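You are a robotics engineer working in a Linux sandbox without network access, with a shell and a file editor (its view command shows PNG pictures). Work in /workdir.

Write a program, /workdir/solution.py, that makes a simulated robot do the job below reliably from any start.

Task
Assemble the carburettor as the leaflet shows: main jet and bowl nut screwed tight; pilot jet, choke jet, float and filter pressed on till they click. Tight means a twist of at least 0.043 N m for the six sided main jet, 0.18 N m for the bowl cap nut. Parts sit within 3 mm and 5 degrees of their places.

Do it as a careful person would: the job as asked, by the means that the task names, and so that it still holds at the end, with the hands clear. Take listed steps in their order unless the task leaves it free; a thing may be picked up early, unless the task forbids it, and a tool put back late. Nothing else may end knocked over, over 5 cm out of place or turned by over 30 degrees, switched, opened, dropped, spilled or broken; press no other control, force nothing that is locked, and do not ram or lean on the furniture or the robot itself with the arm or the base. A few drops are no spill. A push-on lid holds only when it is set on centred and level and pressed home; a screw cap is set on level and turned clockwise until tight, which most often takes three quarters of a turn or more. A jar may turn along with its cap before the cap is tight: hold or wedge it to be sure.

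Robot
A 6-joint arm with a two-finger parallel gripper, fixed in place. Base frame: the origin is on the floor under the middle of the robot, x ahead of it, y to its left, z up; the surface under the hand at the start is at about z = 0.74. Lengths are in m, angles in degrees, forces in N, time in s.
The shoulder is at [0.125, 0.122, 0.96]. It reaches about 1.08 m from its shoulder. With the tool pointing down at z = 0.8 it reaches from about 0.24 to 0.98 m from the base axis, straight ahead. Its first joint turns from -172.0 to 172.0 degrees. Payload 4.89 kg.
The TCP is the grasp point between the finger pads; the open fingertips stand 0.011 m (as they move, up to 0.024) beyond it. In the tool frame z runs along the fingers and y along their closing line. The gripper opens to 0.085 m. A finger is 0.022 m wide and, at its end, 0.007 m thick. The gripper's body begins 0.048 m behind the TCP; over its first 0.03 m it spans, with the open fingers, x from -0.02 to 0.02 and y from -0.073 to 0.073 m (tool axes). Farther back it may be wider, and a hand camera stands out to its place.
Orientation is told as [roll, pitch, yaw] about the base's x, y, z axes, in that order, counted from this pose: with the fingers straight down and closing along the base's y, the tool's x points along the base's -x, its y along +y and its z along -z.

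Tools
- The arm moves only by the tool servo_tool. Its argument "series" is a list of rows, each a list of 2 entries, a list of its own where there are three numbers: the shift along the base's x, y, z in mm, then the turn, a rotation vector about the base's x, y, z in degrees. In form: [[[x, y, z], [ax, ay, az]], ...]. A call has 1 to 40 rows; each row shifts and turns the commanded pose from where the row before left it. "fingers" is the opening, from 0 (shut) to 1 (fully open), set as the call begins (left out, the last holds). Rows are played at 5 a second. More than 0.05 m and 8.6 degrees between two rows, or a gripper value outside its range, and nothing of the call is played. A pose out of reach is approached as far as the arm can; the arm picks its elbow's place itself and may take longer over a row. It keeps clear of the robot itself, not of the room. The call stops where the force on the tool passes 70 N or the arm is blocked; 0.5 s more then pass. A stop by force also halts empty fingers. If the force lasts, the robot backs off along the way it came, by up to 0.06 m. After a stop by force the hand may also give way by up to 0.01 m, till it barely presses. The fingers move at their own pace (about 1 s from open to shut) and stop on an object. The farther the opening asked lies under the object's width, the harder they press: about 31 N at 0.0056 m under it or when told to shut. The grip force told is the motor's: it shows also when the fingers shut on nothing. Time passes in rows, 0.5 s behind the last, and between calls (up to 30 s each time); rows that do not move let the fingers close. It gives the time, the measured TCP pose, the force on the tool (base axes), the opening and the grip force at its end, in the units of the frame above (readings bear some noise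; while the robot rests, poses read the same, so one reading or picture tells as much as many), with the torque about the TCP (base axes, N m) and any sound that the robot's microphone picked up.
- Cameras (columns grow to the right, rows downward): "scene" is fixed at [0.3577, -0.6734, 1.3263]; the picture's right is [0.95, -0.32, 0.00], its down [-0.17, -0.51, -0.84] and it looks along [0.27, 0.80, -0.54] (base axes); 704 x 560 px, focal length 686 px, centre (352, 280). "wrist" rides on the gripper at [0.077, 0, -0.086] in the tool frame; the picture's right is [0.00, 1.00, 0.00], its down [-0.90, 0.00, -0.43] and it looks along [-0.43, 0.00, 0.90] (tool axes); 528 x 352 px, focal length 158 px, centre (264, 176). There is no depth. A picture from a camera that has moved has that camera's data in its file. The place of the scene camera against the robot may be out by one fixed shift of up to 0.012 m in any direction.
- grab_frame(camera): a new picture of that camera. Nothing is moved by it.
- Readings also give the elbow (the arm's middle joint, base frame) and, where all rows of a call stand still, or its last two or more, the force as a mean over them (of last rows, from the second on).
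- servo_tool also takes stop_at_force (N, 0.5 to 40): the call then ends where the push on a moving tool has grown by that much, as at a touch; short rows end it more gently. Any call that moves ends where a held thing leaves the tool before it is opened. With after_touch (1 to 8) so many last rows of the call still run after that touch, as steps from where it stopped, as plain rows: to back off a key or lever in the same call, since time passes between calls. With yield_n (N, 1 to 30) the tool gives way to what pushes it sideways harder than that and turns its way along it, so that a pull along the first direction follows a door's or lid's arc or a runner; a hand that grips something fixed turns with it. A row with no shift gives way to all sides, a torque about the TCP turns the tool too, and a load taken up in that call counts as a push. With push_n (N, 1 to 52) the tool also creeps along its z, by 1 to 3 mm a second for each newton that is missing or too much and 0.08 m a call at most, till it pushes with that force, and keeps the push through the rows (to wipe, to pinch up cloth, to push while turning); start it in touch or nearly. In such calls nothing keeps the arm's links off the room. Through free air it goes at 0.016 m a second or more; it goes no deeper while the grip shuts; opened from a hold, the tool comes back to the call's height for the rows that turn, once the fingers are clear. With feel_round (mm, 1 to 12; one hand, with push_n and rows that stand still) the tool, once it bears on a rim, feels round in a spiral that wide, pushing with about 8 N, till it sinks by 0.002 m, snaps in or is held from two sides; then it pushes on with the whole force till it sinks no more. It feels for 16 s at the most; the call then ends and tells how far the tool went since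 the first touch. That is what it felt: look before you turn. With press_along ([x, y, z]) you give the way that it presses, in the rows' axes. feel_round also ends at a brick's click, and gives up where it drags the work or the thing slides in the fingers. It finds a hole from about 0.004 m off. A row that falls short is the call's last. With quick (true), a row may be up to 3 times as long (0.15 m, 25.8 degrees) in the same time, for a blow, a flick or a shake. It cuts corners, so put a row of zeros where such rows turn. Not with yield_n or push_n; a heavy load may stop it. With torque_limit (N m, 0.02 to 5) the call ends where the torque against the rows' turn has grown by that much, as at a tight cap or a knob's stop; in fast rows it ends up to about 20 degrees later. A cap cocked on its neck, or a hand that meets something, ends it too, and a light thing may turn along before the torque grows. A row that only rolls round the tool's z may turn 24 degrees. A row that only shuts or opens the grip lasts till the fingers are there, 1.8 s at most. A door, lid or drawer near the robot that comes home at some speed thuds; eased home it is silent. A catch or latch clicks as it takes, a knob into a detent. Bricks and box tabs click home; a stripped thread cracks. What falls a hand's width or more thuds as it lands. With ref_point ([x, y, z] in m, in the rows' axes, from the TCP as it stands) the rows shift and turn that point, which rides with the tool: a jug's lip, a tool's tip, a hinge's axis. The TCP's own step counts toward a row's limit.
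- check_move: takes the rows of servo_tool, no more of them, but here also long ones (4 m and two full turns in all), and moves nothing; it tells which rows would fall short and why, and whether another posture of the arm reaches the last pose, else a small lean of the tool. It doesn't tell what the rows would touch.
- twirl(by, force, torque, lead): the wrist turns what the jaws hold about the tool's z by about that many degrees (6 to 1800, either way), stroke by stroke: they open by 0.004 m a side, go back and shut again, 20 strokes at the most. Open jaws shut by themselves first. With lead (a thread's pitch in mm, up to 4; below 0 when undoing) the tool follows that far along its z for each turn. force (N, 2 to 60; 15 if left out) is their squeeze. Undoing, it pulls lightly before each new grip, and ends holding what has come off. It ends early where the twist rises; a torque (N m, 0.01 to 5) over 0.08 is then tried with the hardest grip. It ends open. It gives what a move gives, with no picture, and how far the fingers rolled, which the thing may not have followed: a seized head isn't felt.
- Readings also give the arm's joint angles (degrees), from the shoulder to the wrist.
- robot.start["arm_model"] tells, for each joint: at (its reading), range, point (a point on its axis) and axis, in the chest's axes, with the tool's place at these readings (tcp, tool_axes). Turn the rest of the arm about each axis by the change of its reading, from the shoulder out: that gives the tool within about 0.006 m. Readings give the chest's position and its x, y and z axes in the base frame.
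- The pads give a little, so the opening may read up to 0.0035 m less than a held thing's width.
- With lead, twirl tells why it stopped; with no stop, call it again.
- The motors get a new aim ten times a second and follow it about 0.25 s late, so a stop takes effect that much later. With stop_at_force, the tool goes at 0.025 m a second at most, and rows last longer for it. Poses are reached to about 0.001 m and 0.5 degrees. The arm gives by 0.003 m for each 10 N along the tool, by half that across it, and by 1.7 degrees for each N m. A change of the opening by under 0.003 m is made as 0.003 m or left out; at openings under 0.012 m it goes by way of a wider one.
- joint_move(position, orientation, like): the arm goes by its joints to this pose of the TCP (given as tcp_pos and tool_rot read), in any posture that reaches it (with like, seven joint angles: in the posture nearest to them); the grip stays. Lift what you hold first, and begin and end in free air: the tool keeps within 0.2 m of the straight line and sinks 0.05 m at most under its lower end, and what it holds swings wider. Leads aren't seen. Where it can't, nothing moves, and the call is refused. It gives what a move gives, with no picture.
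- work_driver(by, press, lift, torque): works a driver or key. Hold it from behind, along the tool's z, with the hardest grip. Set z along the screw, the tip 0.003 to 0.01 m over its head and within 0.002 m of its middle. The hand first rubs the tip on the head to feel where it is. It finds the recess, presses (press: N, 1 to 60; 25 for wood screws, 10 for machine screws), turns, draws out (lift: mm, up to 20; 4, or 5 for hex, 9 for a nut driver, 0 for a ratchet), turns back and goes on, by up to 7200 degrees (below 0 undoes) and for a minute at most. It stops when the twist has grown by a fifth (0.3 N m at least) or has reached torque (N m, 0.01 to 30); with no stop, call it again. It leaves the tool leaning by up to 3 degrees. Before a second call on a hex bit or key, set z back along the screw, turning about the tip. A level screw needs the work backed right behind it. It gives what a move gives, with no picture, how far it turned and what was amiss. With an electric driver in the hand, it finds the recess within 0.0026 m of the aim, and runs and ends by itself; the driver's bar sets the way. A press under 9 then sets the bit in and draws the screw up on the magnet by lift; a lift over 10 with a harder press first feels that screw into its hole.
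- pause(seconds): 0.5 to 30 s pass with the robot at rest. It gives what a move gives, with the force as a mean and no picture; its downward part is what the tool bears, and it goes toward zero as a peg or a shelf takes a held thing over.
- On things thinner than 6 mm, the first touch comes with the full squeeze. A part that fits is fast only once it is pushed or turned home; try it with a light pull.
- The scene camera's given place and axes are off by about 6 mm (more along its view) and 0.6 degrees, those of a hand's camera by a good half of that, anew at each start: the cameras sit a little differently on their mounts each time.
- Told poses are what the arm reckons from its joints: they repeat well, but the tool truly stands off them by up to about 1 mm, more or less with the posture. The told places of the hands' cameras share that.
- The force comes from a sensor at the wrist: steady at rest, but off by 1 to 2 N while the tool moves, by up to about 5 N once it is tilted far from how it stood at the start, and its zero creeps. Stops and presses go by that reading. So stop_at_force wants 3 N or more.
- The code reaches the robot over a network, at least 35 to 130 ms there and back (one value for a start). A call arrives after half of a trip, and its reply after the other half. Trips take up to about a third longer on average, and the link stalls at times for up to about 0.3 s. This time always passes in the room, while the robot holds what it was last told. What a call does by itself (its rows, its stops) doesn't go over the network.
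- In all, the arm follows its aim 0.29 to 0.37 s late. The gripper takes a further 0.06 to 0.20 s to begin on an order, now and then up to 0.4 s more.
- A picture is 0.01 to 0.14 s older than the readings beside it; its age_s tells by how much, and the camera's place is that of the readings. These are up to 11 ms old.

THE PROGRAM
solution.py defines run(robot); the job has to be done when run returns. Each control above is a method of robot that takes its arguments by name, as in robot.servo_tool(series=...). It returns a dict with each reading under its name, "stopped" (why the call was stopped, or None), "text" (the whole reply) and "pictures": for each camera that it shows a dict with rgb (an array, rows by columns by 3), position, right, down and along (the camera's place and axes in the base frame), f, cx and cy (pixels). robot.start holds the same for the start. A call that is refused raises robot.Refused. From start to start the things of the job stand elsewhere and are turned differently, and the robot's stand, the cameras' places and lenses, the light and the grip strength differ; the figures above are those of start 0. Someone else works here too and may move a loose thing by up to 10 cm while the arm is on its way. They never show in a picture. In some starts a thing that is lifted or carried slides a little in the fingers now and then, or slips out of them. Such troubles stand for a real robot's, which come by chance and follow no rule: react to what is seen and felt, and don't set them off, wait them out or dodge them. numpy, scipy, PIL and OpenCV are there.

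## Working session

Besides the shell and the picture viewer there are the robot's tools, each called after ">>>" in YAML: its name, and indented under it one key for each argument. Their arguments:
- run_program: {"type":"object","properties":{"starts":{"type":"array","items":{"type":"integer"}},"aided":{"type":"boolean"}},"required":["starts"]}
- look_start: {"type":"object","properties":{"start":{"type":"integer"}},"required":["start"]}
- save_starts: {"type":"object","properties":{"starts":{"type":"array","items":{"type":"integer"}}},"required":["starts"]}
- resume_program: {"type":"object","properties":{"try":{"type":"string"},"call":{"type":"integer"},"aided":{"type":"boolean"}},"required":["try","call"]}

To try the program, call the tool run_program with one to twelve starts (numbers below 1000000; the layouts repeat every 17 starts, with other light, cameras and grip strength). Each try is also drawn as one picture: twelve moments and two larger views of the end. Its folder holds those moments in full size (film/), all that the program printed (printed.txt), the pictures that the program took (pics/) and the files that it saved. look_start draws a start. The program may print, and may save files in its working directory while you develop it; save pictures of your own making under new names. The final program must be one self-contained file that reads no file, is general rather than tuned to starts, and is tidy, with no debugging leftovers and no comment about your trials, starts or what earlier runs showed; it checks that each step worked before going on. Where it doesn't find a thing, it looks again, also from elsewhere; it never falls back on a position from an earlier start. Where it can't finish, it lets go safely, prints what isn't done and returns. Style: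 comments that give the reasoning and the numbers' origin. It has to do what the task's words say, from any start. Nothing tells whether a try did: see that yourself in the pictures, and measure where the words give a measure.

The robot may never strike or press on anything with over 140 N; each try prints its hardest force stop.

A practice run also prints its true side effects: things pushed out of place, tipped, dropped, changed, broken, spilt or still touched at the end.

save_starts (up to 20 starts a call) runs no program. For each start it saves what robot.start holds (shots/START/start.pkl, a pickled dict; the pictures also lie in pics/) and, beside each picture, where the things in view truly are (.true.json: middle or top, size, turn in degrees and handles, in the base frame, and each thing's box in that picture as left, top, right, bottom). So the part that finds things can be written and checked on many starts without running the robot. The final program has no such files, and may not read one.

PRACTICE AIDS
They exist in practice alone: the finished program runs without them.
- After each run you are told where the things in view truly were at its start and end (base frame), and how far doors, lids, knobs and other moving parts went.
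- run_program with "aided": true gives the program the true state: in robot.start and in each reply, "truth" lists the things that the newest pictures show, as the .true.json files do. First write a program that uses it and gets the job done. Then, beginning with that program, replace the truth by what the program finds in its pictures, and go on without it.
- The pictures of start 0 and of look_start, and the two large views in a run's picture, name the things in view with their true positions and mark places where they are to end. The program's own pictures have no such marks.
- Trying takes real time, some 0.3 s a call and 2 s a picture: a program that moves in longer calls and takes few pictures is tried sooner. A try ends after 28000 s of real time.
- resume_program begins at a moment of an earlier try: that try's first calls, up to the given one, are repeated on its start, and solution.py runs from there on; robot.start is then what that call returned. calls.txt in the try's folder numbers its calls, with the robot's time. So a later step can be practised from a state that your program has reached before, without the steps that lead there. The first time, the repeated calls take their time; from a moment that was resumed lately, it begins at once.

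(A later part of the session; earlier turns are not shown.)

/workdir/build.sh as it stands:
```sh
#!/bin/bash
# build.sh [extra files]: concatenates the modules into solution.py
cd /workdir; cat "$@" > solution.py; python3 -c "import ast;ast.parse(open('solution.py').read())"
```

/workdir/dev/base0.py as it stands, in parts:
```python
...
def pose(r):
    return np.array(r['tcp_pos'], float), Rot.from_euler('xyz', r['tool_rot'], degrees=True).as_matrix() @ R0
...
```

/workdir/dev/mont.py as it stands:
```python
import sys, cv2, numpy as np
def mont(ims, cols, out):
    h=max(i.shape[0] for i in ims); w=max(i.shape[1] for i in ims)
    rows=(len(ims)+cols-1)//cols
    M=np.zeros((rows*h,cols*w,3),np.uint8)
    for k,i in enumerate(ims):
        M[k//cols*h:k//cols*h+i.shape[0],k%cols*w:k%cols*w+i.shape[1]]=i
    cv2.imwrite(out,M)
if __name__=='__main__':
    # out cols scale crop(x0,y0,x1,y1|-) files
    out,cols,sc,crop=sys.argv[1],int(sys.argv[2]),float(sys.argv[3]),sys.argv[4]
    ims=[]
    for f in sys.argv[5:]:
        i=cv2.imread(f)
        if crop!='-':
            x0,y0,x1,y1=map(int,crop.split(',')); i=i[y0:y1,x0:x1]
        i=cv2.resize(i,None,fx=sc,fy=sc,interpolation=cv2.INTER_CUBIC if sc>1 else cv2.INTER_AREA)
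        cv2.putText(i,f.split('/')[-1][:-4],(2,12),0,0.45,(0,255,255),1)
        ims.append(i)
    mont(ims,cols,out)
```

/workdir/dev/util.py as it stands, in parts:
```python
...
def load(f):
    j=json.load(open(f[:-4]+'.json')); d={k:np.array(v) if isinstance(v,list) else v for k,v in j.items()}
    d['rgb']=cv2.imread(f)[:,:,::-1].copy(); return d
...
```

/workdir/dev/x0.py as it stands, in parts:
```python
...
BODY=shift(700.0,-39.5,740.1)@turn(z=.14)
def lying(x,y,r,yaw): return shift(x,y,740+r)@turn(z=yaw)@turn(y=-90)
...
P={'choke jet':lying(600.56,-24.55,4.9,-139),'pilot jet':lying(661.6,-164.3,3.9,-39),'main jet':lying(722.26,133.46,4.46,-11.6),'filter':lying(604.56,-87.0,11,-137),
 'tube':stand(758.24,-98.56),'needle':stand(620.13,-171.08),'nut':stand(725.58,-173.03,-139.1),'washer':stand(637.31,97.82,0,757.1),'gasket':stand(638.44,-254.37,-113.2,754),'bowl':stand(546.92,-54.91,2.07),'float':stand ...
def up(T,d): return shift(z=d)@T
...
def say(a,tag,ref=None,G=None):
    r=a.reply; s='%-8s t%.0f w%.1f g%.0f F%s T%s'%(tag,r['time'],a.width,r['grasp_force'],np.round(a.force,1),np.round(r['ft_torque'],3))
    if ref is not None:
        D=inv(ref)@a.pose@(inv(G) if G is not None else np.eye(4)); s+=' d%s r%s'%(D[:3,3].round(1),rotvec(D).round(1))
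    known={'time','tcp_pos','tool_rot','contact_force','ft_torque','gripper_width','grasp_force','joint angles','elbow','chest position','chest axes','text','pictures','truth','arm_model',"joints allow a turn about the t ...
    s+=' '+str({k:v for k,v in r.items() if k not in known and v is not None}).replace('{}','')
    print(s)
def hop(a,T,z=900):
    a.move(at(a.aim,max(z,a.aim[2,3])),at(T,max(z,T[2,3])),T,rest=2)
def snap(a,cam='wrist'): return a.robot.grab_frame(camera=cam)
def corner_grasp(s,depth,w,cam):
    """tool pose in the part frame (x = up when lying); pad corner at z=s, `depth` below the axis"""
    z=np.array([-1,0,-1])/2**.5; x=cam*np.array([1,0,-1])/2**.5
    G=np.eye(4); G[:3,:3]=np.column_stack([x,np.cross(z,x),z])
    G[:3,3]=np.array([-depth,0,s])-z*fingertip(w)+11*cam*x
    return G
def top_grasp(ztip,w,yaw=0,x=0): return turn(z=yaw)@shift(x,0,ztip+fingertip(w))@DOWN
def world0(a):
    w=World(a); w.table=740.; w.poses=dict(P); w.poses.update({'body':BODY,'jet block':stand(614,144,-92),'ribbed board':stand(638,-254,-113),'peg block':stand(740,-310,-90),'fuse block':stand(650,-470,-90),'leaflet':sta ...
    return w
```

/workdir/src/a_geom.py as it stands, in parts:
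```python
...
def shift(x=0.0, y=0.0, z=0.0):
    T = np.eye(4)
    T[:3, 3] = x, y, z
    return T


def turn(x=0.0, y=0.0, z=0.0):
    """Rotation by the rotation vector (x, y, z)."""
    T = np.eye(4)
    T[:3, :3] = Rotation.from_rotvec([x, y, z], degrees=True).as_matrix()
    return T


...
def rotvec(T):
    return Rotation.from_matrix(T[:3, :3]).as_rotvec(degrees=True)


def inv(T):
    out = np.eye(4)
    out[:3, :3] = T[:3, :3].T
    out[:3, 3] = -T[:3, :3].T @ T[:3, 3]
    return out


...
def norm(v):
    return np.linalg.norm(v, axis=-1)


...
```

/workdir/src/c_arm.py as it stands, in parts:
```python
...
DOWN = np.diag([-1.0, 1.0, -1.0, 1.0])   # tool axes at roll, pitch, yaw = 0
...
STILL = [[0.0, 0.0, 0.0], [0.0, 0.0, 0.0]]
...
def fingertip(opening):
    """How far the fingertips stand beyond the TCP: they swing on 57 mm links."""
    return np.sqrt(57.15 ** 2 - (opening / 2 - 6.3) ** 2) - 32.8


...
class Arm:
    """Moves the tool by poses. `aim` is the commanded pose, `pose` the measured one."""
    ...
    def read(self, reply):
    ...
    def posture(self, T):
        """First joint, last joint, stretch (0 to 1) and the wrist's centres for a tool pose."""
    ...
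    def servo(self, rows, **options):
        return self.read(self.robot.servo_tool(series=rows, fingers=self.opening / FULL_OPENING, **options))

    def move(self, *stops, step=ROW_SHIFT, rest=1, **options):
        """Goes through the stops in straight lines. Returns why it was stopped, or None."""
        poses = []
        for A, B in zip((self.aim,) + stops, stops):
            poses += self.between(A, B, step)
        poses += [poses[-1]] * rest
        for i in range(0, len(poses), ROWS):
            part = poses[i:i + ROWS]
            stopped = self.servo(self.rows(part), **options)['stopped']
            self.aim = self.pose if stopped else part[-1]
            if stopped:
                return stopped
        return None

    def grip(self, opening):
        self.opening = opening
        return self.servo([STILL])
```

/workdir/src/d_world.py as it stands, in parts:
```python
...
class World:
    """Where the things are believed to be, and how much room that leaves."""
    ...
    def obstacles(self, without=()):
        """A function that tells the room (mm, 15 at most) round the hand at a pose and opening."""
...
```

View /workdir/v/a.png

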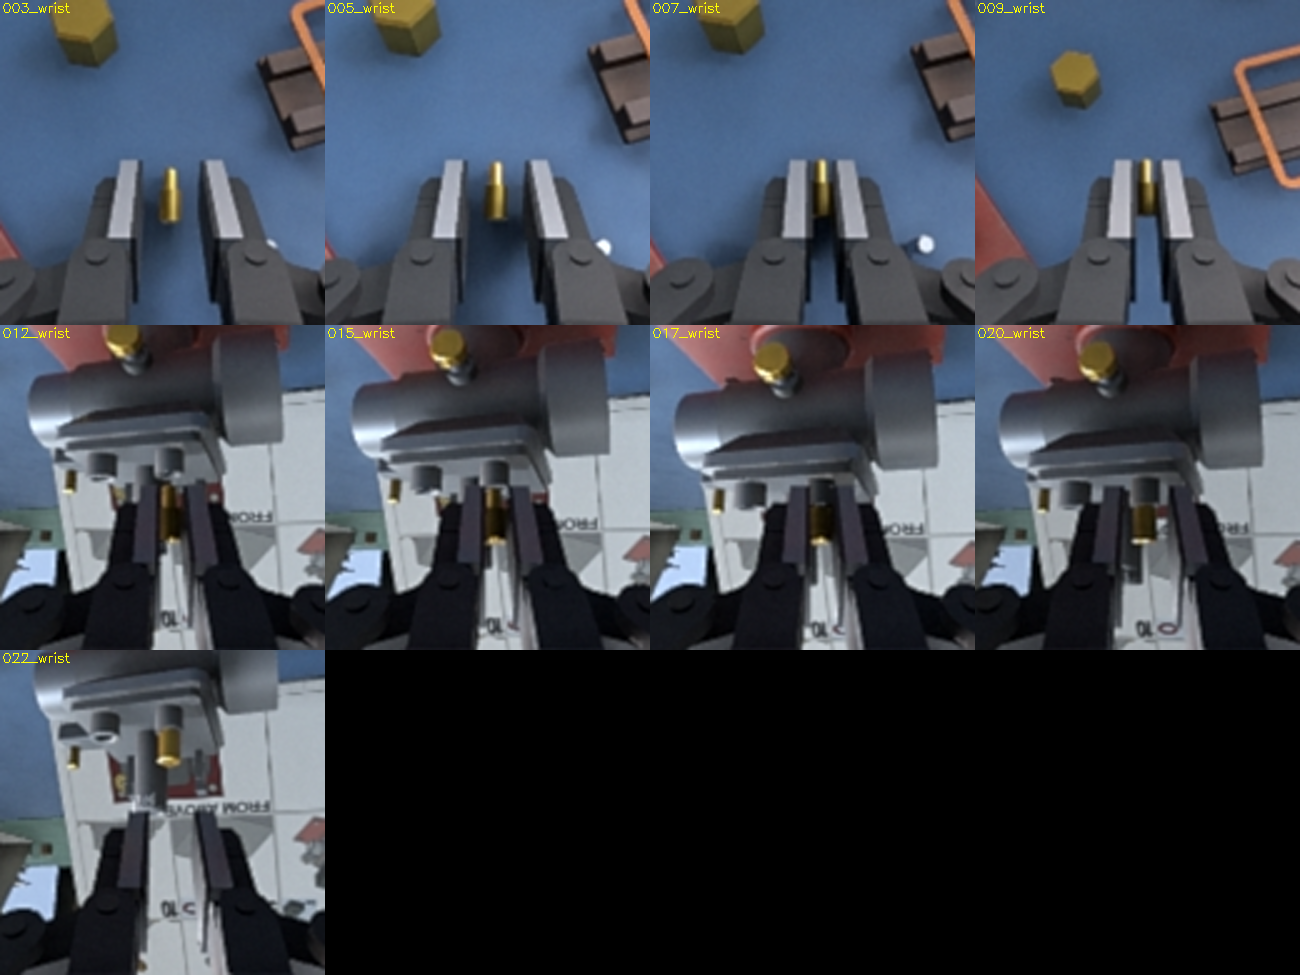

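```bash
cd /workdir && cat >> dev/x0.py <<'E'
def settle(a,T,n=2):
    for i in range(n):
        a.aim=a.pose
        e=T[:3,3]-a.pose[:3,3]
        if np.abs(e).max()<0.55 and norm(rotvec(T@inv(a.pose)))<0.5: break
        a.move(T,rest=2)
def mkarm(robot):
    if 'arm_model' not in robot.start:
        import pickle
        s=pickle.load(open('/workdir/shots/0/start.pkl','rb')); robot.start['arm_model']=s['arm_model']
    a=Arm(robot); a.opening=a.width if robot.start['grasp_force']<5 else 0
    return a
def pick(a,w,n,G,wd,extra=8,z=900):
    T=P[n]@G; a.opening=min(wd+extra,85); hop(a,up(T,8),z); settle(a,up(T,8))
    a.move(T,stop_at_force=4); a.grip(0); say(a,n[:6]+'G',P[n],G)
    G2=inv(P[n])@a.pose; G2[:3,3]-=G2[:3,1]*(G2[:3,1]@(G2[:3,3]-G[:3,3])); G2[:3,:3]=G[:3,:3]
    a.move(up(T,40)); w.poses.pop(n)
    return G2
def best(w,cands,wd,without=()):
    room=w.obstacles(without); sc=[room(T,wd,table=False) for T in cands]; k=int(np.argmax(sc)); print('best',k,round(sc[k],1)); return k
def press(a,w,n,S,top,F):
    c=[S@top_grasp(top-1,0,y,0) for y in range(0,360,15)]
    k=best(w,c,0,[n]); T=up(c[k],1)
    a.opening=0; hop(a,up(T,6),900); settle(a,up(T,6))
    a.move(up(T,-5),stop_at_force=4); say(a,'touch',T)
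    for f in F:
        a.servo([STILL]*8,push_n=f); say(a,'push%d'%f,T)
    a.aim=a.pose; a.move(up(T,30))
def feel(a,S,G,F=12,r=3):
    a.servo([STILL]*3,push_n=F,feel_round=r,press_along=[0,0,-1]); a.aim=a.pose; say(a,'feel',S,G); print('   ',a.reply['text'].split('\ntime')[0][:300])
E
cat > dev/x1.py <<'E'
def run(robot):
    a=mkarm(robot); w=world0(a)
    n='pilot jet'; G=pick(a,w,n,corner_grasp(15.5,3.2,7.8,1),8,z=950)
    S=BODY@shift(-21,13,92.7)@turn(z=165); T=shift(1.2,1.2,0)@S@G
    hop(a,up(T,3),920); settle(a,up(T,3)); say(a,'over',S,G)
    a.move(up(T,-5),stop_at_force=4); say(a,'in',S,G)
    feel(a,S,G,10)
    a.grip(14); a.move(up(T,30)); snap(a)
    w.poses[n]=up(S,-8); press(a,w,n,up(S,-8),19,(10,15,20,25))
    # choke: relocate
    n='choke jet'; c=[P[n]@shift(-4.1+fingertip(10),0,13)@turn(y=90)@turn(z=y)@DOWN for y in (0,180)]
    k=best(w,c,18,[n]); G=inv(P[n])@c[k]; G=pick(a,w,n,G,10)
    P[n]=lying(560,40,4.9,-10)@shift(z=-0); w.poses[n]=P[n]; T=P[n]@G
    hop(a,up(T,5),920); a.move(up(T,-2),stop_at_force=3); say(a,'lay',P[n],G); snap(a); a.grip(18); snap(a); a.move(up(T,20)); snap(a); a.robot.pause(seconds=3); snap(a)
    c=[corner_grasp(16,4.2,9.8,s) for s in (1,-1)]; k=best(w,[P[n]@g for g in c],18,[n])
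    G=pick(a,w,n,c[k],10,z=800)
    c=[BODY@shift(-21,-13,93)@turn(z=z) for z in range(120,250,15)]; S=c[best(w,[up(s@G,-7) for s in c],14)]; T=S@G
    hop(a,up(T,3),920); settle(a,up(T,3)); say(a,'over',S,G)
    a.move(up(T,-9),stop_at_force=4); say(a,'in',S,G)
    feel(a,S,G,25); snap(a)
    a.grip(15); a.move(up(T,30)); snap(a)
E
./build.sh src/[a-d]_*.py dev/x0.py dev/x1.py
```

```text
(no output)
```

>>> run_program:
  starts: [0]

```text
start 0: the program ran to its end; ended at 129 s after 51 calls; force stops 0; side effects: none; picture: runs/011_start0/film.png
truly, at the start (base frame, m): float needle middle [0.62, -0.171, 0.748], turned 69.0 degrees; emulsion tube middle [0.758, -0.099, 0.756], turned -44.0 degrees; bowl gasket middle [0.638, -0.254, 0.755], turned -113.0 degrees; drilled float bowl middle [0.547, -0.055, 0.756], turned 2.0 degrees; fibre washer middle [0.637, 0.098, 0.758], turned -92.0 degrees; pilot jet middle [0.654, -0.159, 0.744], turned -40.0 degrees; choke jet middle [0.608, -0.018, 0.745], turned -142.0 degrees; six sided main jet middle [0.716, 0.134, 0.744], turned -11.0 degrees; twin float middle [0.74, 0.241, 0.749], turned 53.0 degrees; bowl cap nut middle [0.725, -0.173, 0.751], turned -139.0 degrees; fuel filter middle [0.623, -0.069, 0.751], turned -137.0 degrees; ribbed board middle [0.638, -0.254, 0.747], turned -113.0 degrees; jet block middle [0.614, 0.144, 0.748], turned -92.0 degrees; peg block middle [0.74, -0.31, 0.748], turned -90.0 degrees
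truly, at the end (base frame, m): float needle middle [0.62, -0.171, 0.748], turned 69.0 degrees; emulsion tube middle [0.758, -0.099, 0.756], turned -44.0 degrees; bowl gasket middle [0.638, -0.254, 0.755], turned -113.0 degrees; drilled float bowl middle [0.547, -0.055, 0.756], turned 2.0 degrees; fibre washer middle [0.637, 0.098, 0.758], turned -92.0 degrees; pilot jet middle [0.679, -0.027, 0.835], turned 179.0 degrees; choke jet middle [0.679, -0.053, 0.835], turned -9.0 degrees; six sided main jet middle [0.716, 0.134, 0.744], turned -11.0 degrees; twin float middle [0.74, 0.241, 0.749], turned 53.0 degrees; bowl cap nut middle [0.725, -0.173, 0.751], turned -139.0 degrees; fuel filter middle [0.623, -0.069, 0.751], turned -137.0 degrees; ribbed board middle [0.638, -0.254, 0.747], turned -113.0 degrees; jet block middle [0.614, 0.144, 0.748], turned -92.0 degrees; carburettor leaflet middle [0.904, 0.051, 0.873], turned -91.0 degrees; peg block middle [0.74, -0.31, 0.748], turned -90.0 degrees
 was asked; the commanded pose now lies on the row's line, as far along as the tool got", 'stopped in row 2': "the force on the tool changed by as much as was asked; the commanded pose now lies on the row's line, as far along as the tool got"}
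push10   t54 w0.0 g21 F[-2.3 -0.3 10.7] T[ 0.15  0.08 -0.01] d[ 0.1  0.  -1.1] r[-0.5 -0.2  0.1] {'mean force': [-1.78, -0.48, 9.59]}
push15   t57 w0.0 g22 F[-3.8  0.7 15.3] T[0.09 0.1  0.  ] d[ 0.1  0.1 -0.2] r[-0.5 -0.2  0.1] {'mean force': [-3.38, 0.36, 13.92], 'heard': 'snap'}
push20   t59 w0.0 g21 F[-4.4  0.7 20. ] T[ 0.1   0.16 -0.01] d[ 0.1  0.2 -0.2] r[-0.5 -0.3  0.1] {'mean force': [-4.6, 0.8, 19.24]}
push25   t61 w0.0 g21 F[-3.5  0.5 24.1] T[ 0.06  0.13 -0.01] d[ 0.1  0.2 -0.1] r[-0.5 -0.5  0.1] {'mean force': [-4.92, 0.73, 24.45]}
best 1 -0.9
choke G  t72 w10.1 g31 F[-0.3 -0.6 -0.8] T[ 0.08 -0.05 -0.01] d[0.3 0.3 0.1] r[-0.1 -0.2  0. ] {'mean force': [-0.27, -0.62, -0.67]}
lay      t81 w10.1 g31 F[ 0.  -0.7 -0.6] T[0.09 0.01 0.  ] d[148.   -1.3  -1. ] r[ 3.4  0.1 -0.5] 
best 1 14.0
choke G  t99 w10.1 g31 F[ 0.3 -0.1  0.2] T[-0.02 -0.04  0.02] d[ 0.3  0.5 -0.2] r[-0.2  0.3 -0.1] {'mean force': [0.28, -0.08, -0.23]}
best 7 2.2
over     t109 w9.7 g31 F[ 1.9 -0.4 -0.3] T[0.13 0.18 0.15] d[ 0.  -0.9  2.6] r[-0.3 -0.1  0.1] {'mean force': [1.88, -0.2, -0.43]}
in       t110 w9.7 g31 F[ 1.2 -0.5 -0.5] T[0.18 0.08 0.11] d[ 0.3 -0.4  1.3] r[-0.3 -0.1  0.1] {'stopped': "stopped in row 1: the force on the tool changed by as much as was asked; the commanded pose now lies on the row's line, as far along as the tool got", 'stopped in row 1': "the force on the tool changed by as much as was asked; the commanded pose now lies on the row's line, as far along as the tool got"}
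feel     t126 w9.7 g31 F[1.6 0.8 2. ] T[-0.02  0.2   0.13] d[-1.8  0.4 -8.7] r[1.5 5.1 2. ] {'stopped': 'stopped in row 3: it sank and bears again, or is held from two sides; the commanded pose is now the measured one', 'mean force': [0.66, -0.99, 7.95], 'the tool went since the first touch': [0.0001, -0.0008, -0.0061], 'heard': 'snap', 'stopped in row 3': 'it sank and bears again, or is held from two sides; the commanded pose is now the measured one'}
    time: 126.4
tcp_pos: [0.6642, -0.0682, 0.8475]
tool_rot: [2.4, 50.1, -131.1]
contact_force: [1.6, 0.8, 2.0]
mean force: [0.66, -0.99, 7.95]
ft_torque: [-0.02, 0.2, 0.13]
gripper_width: 0.0097
grasp_force: 31.2
joint angles: [-38.1, 29.0, 0.0, 121.6, 158.0, 40.2, 97.6]
elbow: [0.2269, -0.122, 1.3319]
```

```bash
cd /workdir && head -12 runs/011_start0/printed.txt | cut -c1-420; cat runs/011_start0/calls.txt | cut -c1-150 | sed -n 22,45p; python3 dev/mont.py v/a.png 4 2 180,110,340,270 $(ls runs/011_start0/pics/*wrist.png | tail -n +2)
```

```text
pilot G  t11 w8.2 g31 F[-0.5  0.3 -0.8] T[-0.09 -0.12  0.07] d[-0.2 -0.2 -0.1] r[ 0.4 -0.  -0. ] {'mean force': [-0.26, 0.28, -0.9]}
over     t22 w8.2 g30 F[ 0.2  0.4 -0.8] T[-0.04 -0.06  0.  ] d[-0.3 -0.8  3.1] r[-0.1  0.2  0. ] {'mean force': [0.3, 0.4, -0.58]}
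in       t23 w8.2 g31 F[ 0.9  0.  -1.1] T[-0.02 -0.03  0.02] d[-0.3 -0.4 -0.6] r[-0.1  0.2  0. ] {'stopped': "stopped in row 2: the force on the tool changed by as much as was asked; the commanded pose now lies on the row's line, as far along as the tool got", 'stopped in row 2': "the force on the tool changed by as much as was asked; the commanded pose now lies on the row's line, as far along as the tool got"}
feel     t41 w8.2 g31 F[11.9  8.1  5.9] T[ 0.06 -0.29  0.29] d[-0.4  0.6 -8.6] r[-0.6  3.5  0.7] {'mean force': [0.93, 0.04, 6.29], 'the tool went since the first touch': [-0.0016, -0.001, -0.0032]}
    time: 40.8
tcp_pos: [0.6568, -0.0218, 0.8476]
tool_rot: [0.9, -48.5, -14.8]
contact_force: [11.9, 8.1, 5.9]
mean force: [0.93, 0.04, 6.29]
ft_torque: [0.06, -0.29, 0.29]
gripper_width: 0.0082
grasp_force: 31.2
22 62.5 s servo_tool
23 66.2 s servo_tool
24 67.6 s servo_tool
25 68.9 s servo_tool
26 70.1 s servo_tool
27 71.5 s servo_tool
28 72.6 s servo_tool
29 79.7 s servo_tool
30 80.9 s servo_tool
31 81.0 s grab_frame
32 82.4 s servo_tool
33 82.5 s grab_frame
34 83.6 s servo_tool
35 83.7 s grab_frame
36 87.3 s pause
37 87.5 s grab_frame
38 94.7 s servo_tool
39 96.6 s servo_tool
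40 97.8 s servo_tool
41 99.3 s servo_tool
42 100.4 s servo_tool
43 106.8 s servo_tool
44 108.1 s servo_tool
45 109.4 s servo_tool
```

View /workdir/v/a.png

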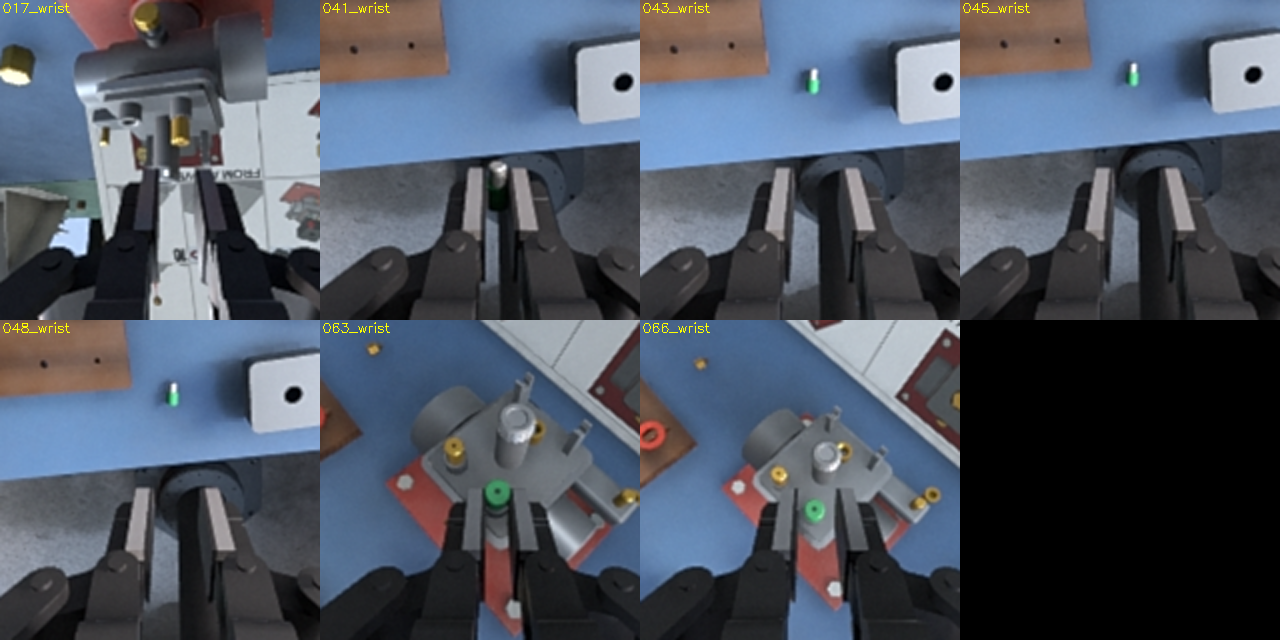

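```bash
cd /workdir
python3 - <<'E'
s=open('src/c_arm.py').read()
s=s.replace('''            self.aim = self.pose if stopped else part[-1]
''','''            off = part[-1][:3, 3] - self.pose[:3, 3], rotvec(part[-1] @ inv(self.pose))
            if not stopped and max(norm(off[0]), norm(off[1])) > 3 + 0.3 * norm(self.force):
                stopped = 'the arm fell short'
                print('SHORT', np.round(off, 1), self.reply['text'][:300])
            self.aim = self.pose if stopped else part[-1]
''')
open('src/c_arm.py','w').write(s)
s=open('dev/x0.py').read()
s=s.replace("str({k:v for k,v in r.items() if k not in known and v is not None})","str({k:(v[:45] if isinstance(v,str) else v) for k,v in r.items() if k not in known and v is not None and k!='mean force' and not k.startswith('stopped in')})")
s=s.replace("; print('   ',a.reply['text'].split('\\ntime')[0][:300])","")
open('dev/x0.py','w').write(s)
E
cat > dev/x1.py <<'E'
def place(a,w,n,S,G,wd,depth,F=10,hover=4,z=920,off=(0,0)):
    T=shift(*off,0)@S@G
    hop(a,up(T,depth+hover),z); settle(a,up(T,depth+hover)); say(a,'over',S,G); snap(a)
    a.move(up(T,-1),stop_at_force=F); say(a,'in',S,G); snap(a)
    return T
def run(robot):
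    a=mkarm(robot); w=world0(a)
    w.poses['pilot jet']=BODY@shift(-21,13,84.7); w.poses['choke jet']=BODY@shift(-21,-13,84.8)
    n='needle'; G=pick(a,w,n,top_grasp(10,5,0,5),5)
    c=[BODY@shift(16,0,87)@turn(z=z) for z in range(-90,91,10)]; S=c[best(w,[s@G for s in c],11)]
    T=place(a,w,n,S,G,5,5); a.grip(11); say(a,'open'); a.move(up(T,30)); snap(a); w.poses[n]=BODY@shift(16,0,84)
    n='tube'; c=[top_grasp(26.8,11,y) for y in range(0,360,30)]; G=pick(a,w,n,c[best(w,[P[n]@g for g in c],19,[n])],11)
    c=[BODY@shift(0,0,92)@turn(z=z) for z in range(0,360,30)]; c=[s for s in c if abs(a.posture(s@G)[1])<60]; S=c[0]
    T=place(a,w,n,S,G,11,26); a.grip(19); say(a,'open'); a.move(up(T,30)); snap(a); w.poses[n]=S
    n='main jet'; G=pick(a,w,n,corner_grasp(10,3.8,10,-1),10)
    S=BODY@shift(0,0,124-4.7)@turn(z=220); T=place(a,w,n,S,G,10,4.7)
    a.grip(17); say(a,'open'); snap(a); a.move(up(T,30)); snap(a)
E
./build.sh src/[a-d]_*.py dev/x0.py dev/x1.py
```

```text
(no output)
```

>>> resume_program:
  try: "011_start0"
  call: 51

```text
start 0: the program ran to its end; ended at 189 s after 37 calls; force stops 0; side effects: none; picture: runs/012_start0/film.png
truly, at the start (base frame, m): float needle middle [0.62, -0.171, 0.748], turned 69.0 degrees; emulsion tube middle [0.758, -0.099, 0.756], turned -44.0 degrees; bowl gasket middle [0.638, -0.254, 0.755], turned -113.0 degrees; drilled float bowl middle [0.547, -0.055, 0.756], turned 2.0 degrees; fibre washer middle [0.637, 0.098, 0.758], turned -92.0 degrees; pilot jet middle [0.654, -0.159, 0.744], turned -40.0 degrees; choke jet middle [0.608, -0.018, 0.745], turned -142.0 degrees; six sided main jet middle [0.716, 0.134, 0.744], turned -11.0 degrees; twin float middle [0.74, 0.241, 0.749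], turned 53.0 degrees; bowl cap nut middle [0.725, -0.173, 0.751], turned -139.0 degrees; fuel filter middle [0.623, -0.069, 0.751], turned -137.0 degrees; ribbed board middle [0.638, -0.254, 0.747], turned -113.0 degrees; jet block middle [0.614, 0.144, 0.748], turned -92.0 degrees; peg block middle [0.74, -0.31, 0.748], turned -90.0 degrees
truly, at the end (base frame, m): emulsion tube middle [0.7, -0.04, 0.849], turned 76.0 degrees; bowl gasket middle [0.638, -0.254, 0.755], turned -113.0 degrees; drilled float bowl middle [0.547, -0.055, 0.756], turned 2.0 degrees; fibre washer middle [0.637, 0.098, 0.758], turned -92.0 degrees; pilot jet middle [0.679, -0.027, 0.835], turned 179.0 degrees; choke jet middle [0.679, -0.053, 0.835], turned -9.0 degrees; six sided main jet middle [0.7, -0.04, 0.869], turned -141.0 degrees; twin float middle [0.74, 0.241, 0.749], turned 53.0 degrees; bowl cap nut middle [0.725, -0.173, 0.751], turned -139.0 degrees; fuel filter middle [0.623, -0.069, 0.751], turned -137.0 degrees; carburettor leaflet middle [0.904, 0.051, 0.873], turned -91.0 degrees; ribbed board middle [0.638, -0.254, 0.747], turned -113.0 degrees; jet block middle [0.614, 0.144, 0.748], turned -92.0 degrees; peg block middle [0.74, -0.31, 0.748], turned -90.0 degrees
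needleG  t138 w4.7 g28 F[-0.3 -0.4 -0.5] T[ 0.05 -0.02  0.  ] d[-0.2  0.7 -0.4] r[ 0.4  0.1 -0. ] 
best 8 -1.9
over     t145 w4.7 g28 F[-0.4 -0.4 -0.6] T[ 0.04 -0.06  0.  ] d[-0.2  0.5  8.7] r[ 0.   0.4 -0.3] 
in       t146 w4.7 g28 F[ 0.1 -1.3  1.8] T[ 0.   -0.05  0.02] d[ 0.2  0.2 -0.4] r[-0.1  0.3 -0.2] 
open     t148 w10.1 g0 F[-0.5  0.1  3.3] T[ 0.08 -0.07  0.04] 
best 6 7.7
tubeG    t158 w10.9 g31 F[-0.7 -0.6 -0.3] T[ 0.07 -0.1   0.  ] d[ 0.5 -0.5  0.5] r[-0.2 -0.2 -0.1] 
over     t164 w10.9 g31 F[-0.3 -1.1 -0.9] T[ 0.15 -0.03  0.  ] d[ 0.4  0.1 30.3] r[ 0.   0.1 -0. ] 
in       t166 w10.9 g31 F[-1.1 -0.7  3.4] T[ 0.12 -0.01  0.  ] d[ 0.2 -0.3  0.6] r[-0.1  0.2 -0. ] 
open     t168 w18.7 g0 F[-0.5 -0.7  0.4] T[ 0.08 -0.07 -0.01] 
main jG  t177 w10.5 g31 F[ 0.2 -0.2 -0.2] T[0.03 0.   0.07] d[ 0.1 -0.4  0.1] r[ 0.2 -0.   0.1] 
over     t184 w10.5 g31 F[ 0.7  0.  -0.5] T[0.1  0.04 0.06] d[-0.3  0.3  8.6] r[-0.1  0.1 -0.2] 
in       t186 w10.5 g30 F[ 1.3 -0.1  0.6] T[0.13 0.07 0.1 ] d[-0.3  0.1  4.3] r[-0.1  0.2 -0.2] {'stopped': 'stopped in row 2: the force on the tool chang'}
open     t187 w16.8 g0 F[1. 0. 0.] T[0.07 0.1  0.08]
```

```bash
cd /workdir && python3 dev/mont.py v/a.png 5 2 195,125,335,265 $(ls runs/012_start0/pics/*wrist.png | tail -n 10); tail -3 runs/012_start0/calls.txt
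```

```text
86 187.1 s grab_frame
87 188.4 s servo_tool
88 188.5 s grab_frame
```

View /workdir/v/a.png

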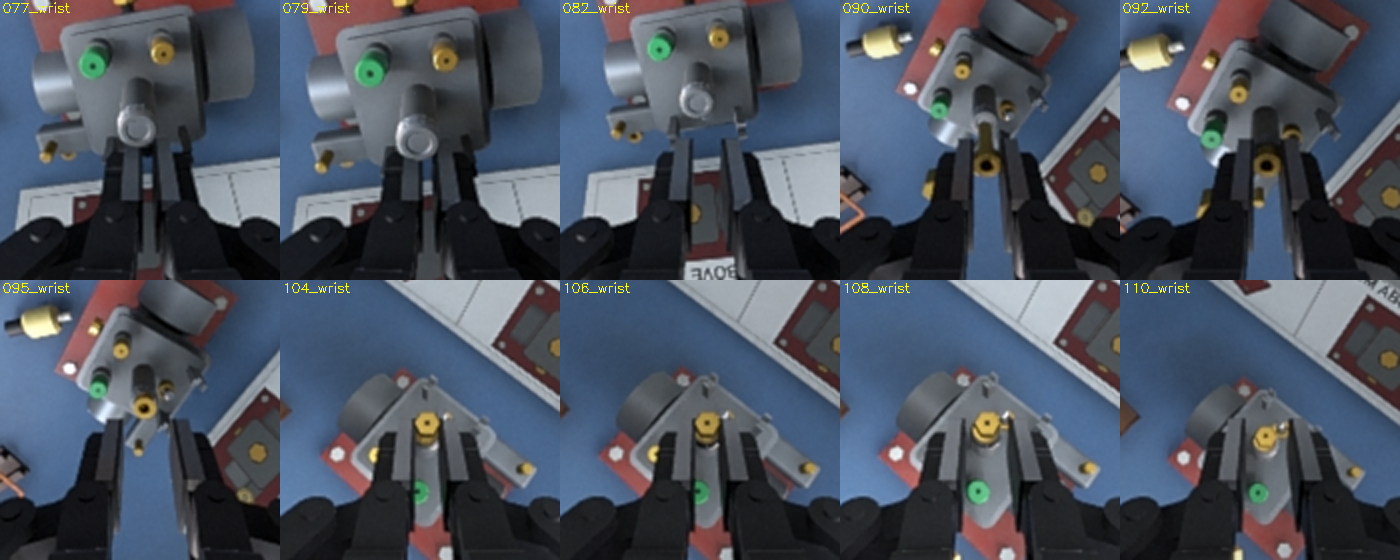

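```bash
cd /workdir
sed -n '/^def place/,/return T/p' dev/x1.py >> dev/x0.py; cat > dev/x1.py <<'E'
def run(robot):
    a=mkarm(robot); w=world0(a)
    S=BODY@shift(0,0,122.7)@turn(z=220+30+120); G=top_grasp(6,9,0); T=S@G
    a.opening=17; hop(a,up(T,10),920); settle(a,up(T,10)); snap(a); a.move(T,stop_at_force=4); say(a,'at',S,G)
    for i in range(3):
        r=a.read(robot.twirl(by=360,force=15,torque=0.06,lead=0.8)); say(a,'twirl',S,G); snap(a)
    print(r['text'])
E
./build.sh src/[a-d]_*.py dev/x0.py dev/x1.py
```

```text
(no output)
```

>>> resume_program:
  try: "012_start0"
  call: 88
  aided: true

```text
start 0: the program ran to its end; ended at 276 s after 11 calls; force stops 0; side effects: none; picture: runs/013_start0/film.png
truly, at the start (base frame, m): float needle middle [0.62, -0.171, 0.748], turned 69.0 degrees; emulsion tube middle [0.758, -0.099, 0.756], turned -44.0 degrees; bowl gasket middle [0.638, -0.254, 0.755], turned -113.0 degrees; drilled float bowl middle [0.547, -0.055, 0.756], turned 2.0 degrees; fibre washer middle [0.637, 0.098, 0.758], turned -92.0 degrees; pilot jet middle [0.654, -0.159, 0.744], turned -40.0 degrees; choke jet middle [0.608, -0.018, 0.745], turned -142.0 degrees; six sided main jet middle [0.716, 0.134, 0.744], turned -11.0 degrees; twin float middle [0.74, 0.241, 0.749], turned 53.0 degrees; bowl cap nut middle [0.725, -0.173, 0.751], turned -139.0 degrees; fuel filter middle [0.623, -0.069, 0.751], turned -137.0 degrees; ribbed board middle [0.638, -0.254, 0.747], turned -113.0 degrees; jet block middle [0.614, 0.144, 0.748], turned -92.0 degrees; peg block middle [0.74, -0.31, 0.748], turned -90.0 degrees
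truly, at the end (base frame, m): float needle middle [0.716, -0.039, 0.832], turned 60.0 degrees; emulsion tube middle [0.7, -0.039, 0.849], turned 85.0 degrees; bowl gasket middle [0.638, -0.254, 0.755], turned -113.0 degrees; drilled float bowl middle [0.547, -0.055, 0.756], turned 2.0 degrees; fibre washer middle [0.637, 0.098, 0.758], turned -92.0 degrees; pilot jet middle [0.679, -0.027, 0.835], turned 179.0 degrees; choke jet middle [0.679, -0.053, 0.835], turned -9.0 degrees; six sided main jet middle [0.7, -0.04, 0.867], turned -96.0 degrees; twin float middle [0.74, 0.241, 0.749], turned 53.0 degrees; bowl cap nut middle [0.725, -0.173, 0.751], turned -139.0 degrees; fuel filter middle [0.623, -0.069, 0.751], turned -137.0 degrees; carburettor leaflet middle [0.904, 0.051, 0.873], turned -91.0 degrees; jet block middle [0.614, 0.144, 0.748], turned -92.0 degrees; ribbed board middle [0.638, -0.254, 0.747], turned -113.0 degrees; peg block middle [0.74, -0.31, 0.748], turned -90.0 degrees; fifteen amp fuse middle [0.707, -0.44, 0.759], turned -90.0 degrees
at       t200 w16.8 g0 F[-0.3 -0.7 -0.2] T[ 0.11 -0.04  0.01] d[ 0.9 -0.3 -0. ] r[-0.2  0.3 -0.2] 
twirl    t220 w16.0 g0 F[-0.6 -0.8 -0.2] T[ 0.12 -0.08 -0.01] d[-0.5 -0.2 -0.8] r[  0.2  -0.  179.9] {'fingers rolled': 360.0, 'strokes': 3}
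twirl    t248 w16.0 g0 F[-0.3 -0.8 -0.6] T[ 0.11 -0.04  0.  ] d[ 0.2 -0.3 -1.7] r[ -0.3  -0.2 179.9] {'fingers rolled': 360.0, 'strokes': 3}
twirl    t276 w16.4 g0 F[-0.4 -1.1  0. ] T[ 0.16 -0.04  0.  ] d[-0.2 -0.3 -2.2] r[ -0.3   0.5 180. ] {'fingers rolled': 360.0, 'strokes': 3}
time: 276.1
tcp_pos: [0.6997, -0.0397, 0.8909]
tool_rot: [0.3, 0.2, -169.9]
contact_force: [-0.4, -1.1, 0.0]
mean force: [-0.57, -1.03, -0.12]
ft_torque: [0.16, -0.04, 0.0]
gripper_width: 0.0164
grasp_force: 0.1
joint angles: [-15.6, 26.9, 0.0, 94.9, 122.2, 90.2, 154.4]
elbow: [0.2471, -0.0448, 1.3389]
chest position: [0.0, 0.0001, 0.96]
chest axes: [[1.0, 0.0, 0.0], [0.0, 1.0, 0.0], [0.0, 0.0, 1.0]]
fingers rolled: 360.0
strokes: 3
```

```bash
cd /workdir && cat > dev/x1.py <<'E'
def run(robot):
    a=mkarm(robot); w=world0(a)
    S=BODY@shift(0,0,122.7)@turn(z=220+30+120); G=top_grasp(6,9,0); T=S@G
    for i in range(3):
        r=a.read(robot.twirl(by=720,force=15,torque=0.06,lead=0.8)); say(a,'twirl',S,G); snap(a)
        print([t for t in r.get('truth',{}).get('things',[]) if 'jet' in t['name'] and 'main' in t['name']] if isinstance(r.get('truth'),dict) else [(t['centre'],t['yaw']) for t in r.get('truth',[]) if 'main' in t['name']])
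        if r['stopped']: break
    print(r['text'])
E
./build.sh src/[a-d]_*.py dev/x0.py dev/x1.py
```

```text
(no output)
```

>>> resume_program:
  try: "013_start0"
  call: 99
  aided: true

```text
start 0: the program ran to its end; ended at 297 s after 2 calls; force stops 0; side effects: none; picture: runs/014_start0/film.png
truly, at the start (base frame, m): float needle middle [0.62, -0.171, 0.748], turned 69.0 degrees; emulsion tube middle [0.758, -0.099, 0.756], turned -44.0 degrees; bowl gasket middle [0.638, -0.254, 0.755], turned -113.0 degrees; drilled float bowl middle [0.547, -0.055, 0.756], turned 2.0 degrees; fibre washer middle [0.637, 0.098, 0.758], turned -92.0 degrees; pilot jet middle [0.654, -0.159, 0.744], turned -40.0 degrees; choke jet middle [0.608, -0.018, 0.745], turned -142.0 degrees; six sided main jet middle [0.716, 0.134, 0.744], turned -11.0 degrees; twin float middle [0.74, 0.241, 0.749], turned 53.0 degrees; bowl cap nut middle [0.725, -0.173, 0.751], turned -139.0 degrees; fuel filter middle [0.623, -0.069, 0.751], turned -137.0 degrees; ribbed board middle [0.638, -0.254, 0.747], turned -113.0 degrees; jet block middle [0.614, 0.144, 0.748], turned -92.0 degrees; peg block middle [0.74, -0.31, 0.748], turned -90.0 degrees
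truly, at the end (base frame, m): emulsion tube middle [0.7, -0.039, 0.849], turned 85.0 degrees; bowl gasket middle [0.638, -0.254, 0.755], turned -113.0 degrees; drilled float bowl middle [0.547, -0.055, 0.756], turned 2.0 degrees; fibre washer middle [0.637, 0.098, 0.758], turned -92.0 degrees; pilot jet middle [0.679, -0.027, 0.835], turned 179.0 degrees; choke jet middle [0.679, -0.053, 0.835], turned -9.0 degrees; six sided main jet middle [0.7, -0.04, 0.867], turned -103.0 degrees; twin float middle [0.74, 0.241, 0.749], turned 53.0 degrees; bowl cap nut middle [0.725, -0.173, 0.751], turned -139.0 degrees; fuel filter middle [0.623, -0.069, 0.751], turned -137.0 degrees; carburettor leaflet middle [0.904, 0.051, 0.873], turned -91.0 degrees; jet block middle [0.614, 0.144, 0.748], turned -92.0 degrees; ribbed board middle [0.638, -0.254, 0.747], turned -113.0 degrees; peg block middle [0.74, -0.31, 0.748], turned -90.0 degrees; fifteen amp fuse middle [0.707, -0.44, 0.759], turned -90.0 degrees; ten amp fuse middle [0.653, -0.44, 0.759], turned -90.0 degrees
twirl    t297 w16.0 g0 F[-0.4 -0.7 -0.3] T[ 0.08 -0.04  0.  ] d[ 0.1 -0.3 -2.4] r[  0.4  -0.2 -21.2] {'stopped': 'the twist at the wrist rose to the torque ask', 'fingers rolled': 19.0, 'strokes': 2}
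[([0.7, -0.04, 0.867], -103.0)]
time: 296.9
tcp_pos: [0.7001, -0.04, 0.8907]
tool_rot: [0.4, -0.1, -11.1]
contact_force: [-0.4, -0.7, -0.3]
mean force: [-0.4, -0.65, -0.28]
ft_torque: [0.08, -0.04, 0.0]
gripper_width: 0.016
grasp_force: 0.1
joint angles: [-15.8, 27.0, 0.0, 94.7, 121.8, 89.6, -4.7]
elbow: [0.2478, -0.046, 1.3391]
chest position: [0.0, 0.0001, 0.96]
chest axes: [[1.0, 0.0, 0.0], [0.0, 1.0, 0.0], [0.0, 0.0, 1.0]]
fingers rolled: 19.0
strokes: 2
stopped: the twist at the wrist rose to the torque asked for
```

```bash
cd /workdir
cat > dev/x1.py <<'E'
def run(robot):
    a=mkarm(robot); w=world0(a)
    S=BODY@shift(0,0,122.7)@turn(z=220+30+120); G=top_grasp(6,9,0); T=S@G
    for tq in (0.06,0.075):
        r=a.read(robot.twirl(by=60,force=25,torque=tq,lead=0.8)); say(a,'twirl',S,G); r=snap(a)
        print([(t['centre'],t['yaw']) for t in r.get('truth',[]) if 'main' in t['name']])
    a.aim=a.pose; a.move(up(a.pose,30))
    w.poses['pilot jet']=BODY@shift(-21,13,84.7); w.poses['choke jet']=BODY@shift(-21,-13,84.8); w.poses['tube']=BODY@shift(0,0,92.6); w.poses['main jet']=BODY@shift(0,0,120); w.poses['needle']=BODY@shift(16,0,84)
    n='float'; S=BODY@shift(24.5-17.6,0,88.2)@turn(z=-90)
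    c=[shift(0,0,0)@top_grasp(4,44.6,y) for y in (90,270)]
    print([(round(a.posture(P[n]@g)[1]),round(a.posture(S@g)[1]),round(w.obstacles([n])(P[n]@g,56),1),round(w.obstacles([n])(S@g,56),1)) for g in c])
    G=pick(a,w,n,c[1],44.6,12); snap(a)
    T=place(a,w,n,S,G,45,30,F=8)
    for f in (10,15,20):
        a.servo([STILL]*6,push_n=f); say(a,'push%d'%f,S,G)
        if a.reply.get('heard'): break
    a.aim=a.pose; a.grip(56); snap(a); a.move(up(T,40)); snap(a)
E
./build.sh src/[a-d]_*.py dev/x0.py dev/x1.py
```

```text
(no output)
```

>>> resume_program:
  try: "014_start0"
  call: 101
  aided: true

```text
start 0: the program ran to its end; ended at 350 s after 22 calls; force stops 0; side effects: none; picture: runs/015_start0/film.png
truly, at the start (base frame, m): float needle middle [0.62, -0.171, 0.748], turned 69.0 degrees; emulsion tube middle [0.758, -0.099, 0.756], turned -44.0 degrees; bowl gasket middle [0.638, -0.254, 0.755], turned -113.0 degrees; drilled float bowl middle [0.547, -0.055, 0.756], turned 2.0 degrees; fibre washer middle [0.637, 0.098, 0.758], turned -92.0 degrees; pilot jet middle [0.654, -0.159, 0.744], turned -40.0 degrees; choke jet middle [0.608, -0.018, 0.745], turned -142.0 degrees; six sided main jet middle [0.716, 0.134, 0.744], turned -11.0 degrees; twin float middle [0.74, 0.241, 0.749], turned 53.0 degrees; bowl cap nut middle [0.725, -0.173, 0.751], turned -139.0 degrees; fuel filter middle [0.623, -0.069, 0.751], turned -137.0 degrees; ribbed board middle [0.638, -0.254, 0.747], turned -113.0 degrees; jet block middle [0.614, 0.144, 0.748], turned -92.0 degrees; peg block middle [0.74, -0.31, 0.748], turned -90.0 degrees
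truly, at the end (base frame, m): emulsion tube middle [0.7, -0.039, 0.849], turned 85.0 degrees; bowl gasket middle [0.638, -0.254, 0.755], turned -113.0 degrees; drilled float bowl middle [0.547, -0.055, 0.756], turned 2.0 degrees; fibre washer middle [0.637, 0.098, 0.758], turned -92.0 degrees; pilot jet middle [0.679, -0.027, 0.835], turned 179.0 degrees; choke jet middle [0.679, -0.053, 0.835], turned -9.0 degrees; six sided main jet middle [0.7, -0.04, 0.867], turned -110.0 degrees; twin float middle [0.706, -0.04, 0.838], turned -90.0 degrees; bowl cap nut middle [0.725, -0.173, 0.751], turned -139.0 degrees; fuel filter middle [0.623, -0.069, 0.751], turned -137.0 degrees; carburettor leaflet middle [0.904, 0.051, 0.873], turned -91.0 degrees; jet block middle [0.614, 0.144, 0.748], turned -92.0 degrees; ribbed board middle [0.638, -0.254, 0.747], turned -113.0 degrees; peg block middle [0.74, -0.31, 0.748], turned -90.0 degrees; ten amp fuse middle [0.653, -0.44, 0.759], turned -90.0 degrees
twirl    t309 w14.8 g0 F[-0.2 -0.8 -0.2] T[ 0.1  -0.03  0.01] d[ 0.1 -0.2 -2.5] r[  0.4  -0.2 -26.9] {'stopped': 'the twist at the wrist rose to the torque ask', 'fingers rolled': 1.0, 'strokes': 2}
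[([0.7, -0.04, 0.867], -108.0)]
twirl    t322 w14.8 g0 F[ 0.1 -0.1 -0.3] T[ 0.    0.02 -0.01] d[-0.  -0.2 -2.5] r[  0.4  -0.2 -32.6] {'stopped': 'the twist at the wrist rose to the torque ask', 'fingers rolled': 1.0, 'strokes': 2}
[([0.7, -0.04, 0.867], -110.0)]
[(-134, -16, np.float64(6.0), np.float64(9.5)), (46, 164, np.float64(6.0), np.float64(9.5))]
floatG   t332 w46.0 g31 F[ 0.  -0.7 -0.1] T[0.1  0.01 0.01] d[-0.1 -0.  -0.3] r[ 0.1 -0.3  0.3] 
over     t340 w46.0 g31 F[-0.1 -0.7 -0.5] T[ 0.08 -0.01  0.  ] d[ 0.3  0.2 33.8] r[0.1 0.2 0.3] 
in       t342 w46.0 g31 F[ 0.3 -0.5  1.4] T[0.08 0.   0.  ] d[0.2 0.4 3.6] r[ 0.3  0.2 -0.2] {'stopped': 'stopped in row 2: the force on the tool chang'}
push10   t344 w46.0 g31 F[-2.2  0.  10.5] T[ 0.04 -0.05  0.05] d[0.4 1.1 3. ] r[ 0.6  0.1 -0.1] 
push15   t346 w46.0 g31 F[ 0.  -0.1 12.2] T[0.07 0.07 0.04] d[-0.   0.8  1.8] r[ 0.5  0.1 -0.1] {'heard': 'snap'}
SHORT [[ 0.3 -0.1  6.3]
 [ 0.  -0.1  0.1]] time: 349.4
tcp_pos: [0.7065, -0.0394, 0.8878]
tool_rot: [0.0, -0.1, -180.0]
contact_force: [-0.3, -1.0, -1.2]
ft_torque: [0.14, -0.03, -0.01]
gripper_width: 0.0562
grasp_force: 0.1
joint angles: [-15.4, 28.1, 0.0, 93.4, 121.4, 90.0, 164.6]
elbow: [0.2551, -0.046, 1.3351]
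joints allow a turn about t
```

```bash
cd /workdir
python3 dev/mont.py v/a.png 5 1.6 175,105,355,265 $(ls runs/015_start0/pics/*wrist.png | tail -n 5); tail -1 runs/015_start0/calls.txt
cat > dev/x1.py <<'E'
def run(robot):
    a=mkarm(robot); w=world0(a)
    w.poses['pilot jet']=BODY@shift(-21,13,84.7); w.poses['choke jet']=BODY@shift(-21,-13,84.8); w.poses['tube']=BODY@shift(0,0,92.6); w.poses['main jet']=BODY@shift(0,0,120); w.poses['needle']=BODY@shift(16,0,84)
    w.poses['float']=BODY@shift(24.5-17.6,0,88.2)@turn(z=-90)
    for n,S,c,wd,dep in (('gasket',shift(0,0,80)@turn(z=-90),[top_grasp(-2,60,y) for y in (90,270)],60,55),('bowl',shift(0,0,81.5)@turn(z=-90),[top_grasp(12,58,y) for y in (90,270)],58,55),
                   ('washer',shift(0,0,112.5),[top_grasp(-1,24,y) for y in (0,90,180,270)],24,22)):
        S=BODY@S; room=w.obstacles([n])
        print([(round(a.posture(P[n]@g)[1]),round(a.posture(S@g)[1]),round(room(P[n]@g,wd+10),1),round(room(S@g,wd+8),1)) for g in c])
        G=pick(a,w,n,c[best(w,[P[n]@g for g in c],wd+10,[n])],wd,10); snap(a)
        if abs(a.posture(S@G)[1])>120: S=S@turn(z=180)
        T=place(a,w,n,S,G,wd,dep,F=6,z=950)
        a.grip(wd+8); say(a,'open'); a.move(up(T,60)); snap(a); w.poses[n]=S
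E
./build.sh src/[a-d]_*.py dev/x0.py dev/x1.py
```

```text
123 349.5 s grab_frame
```

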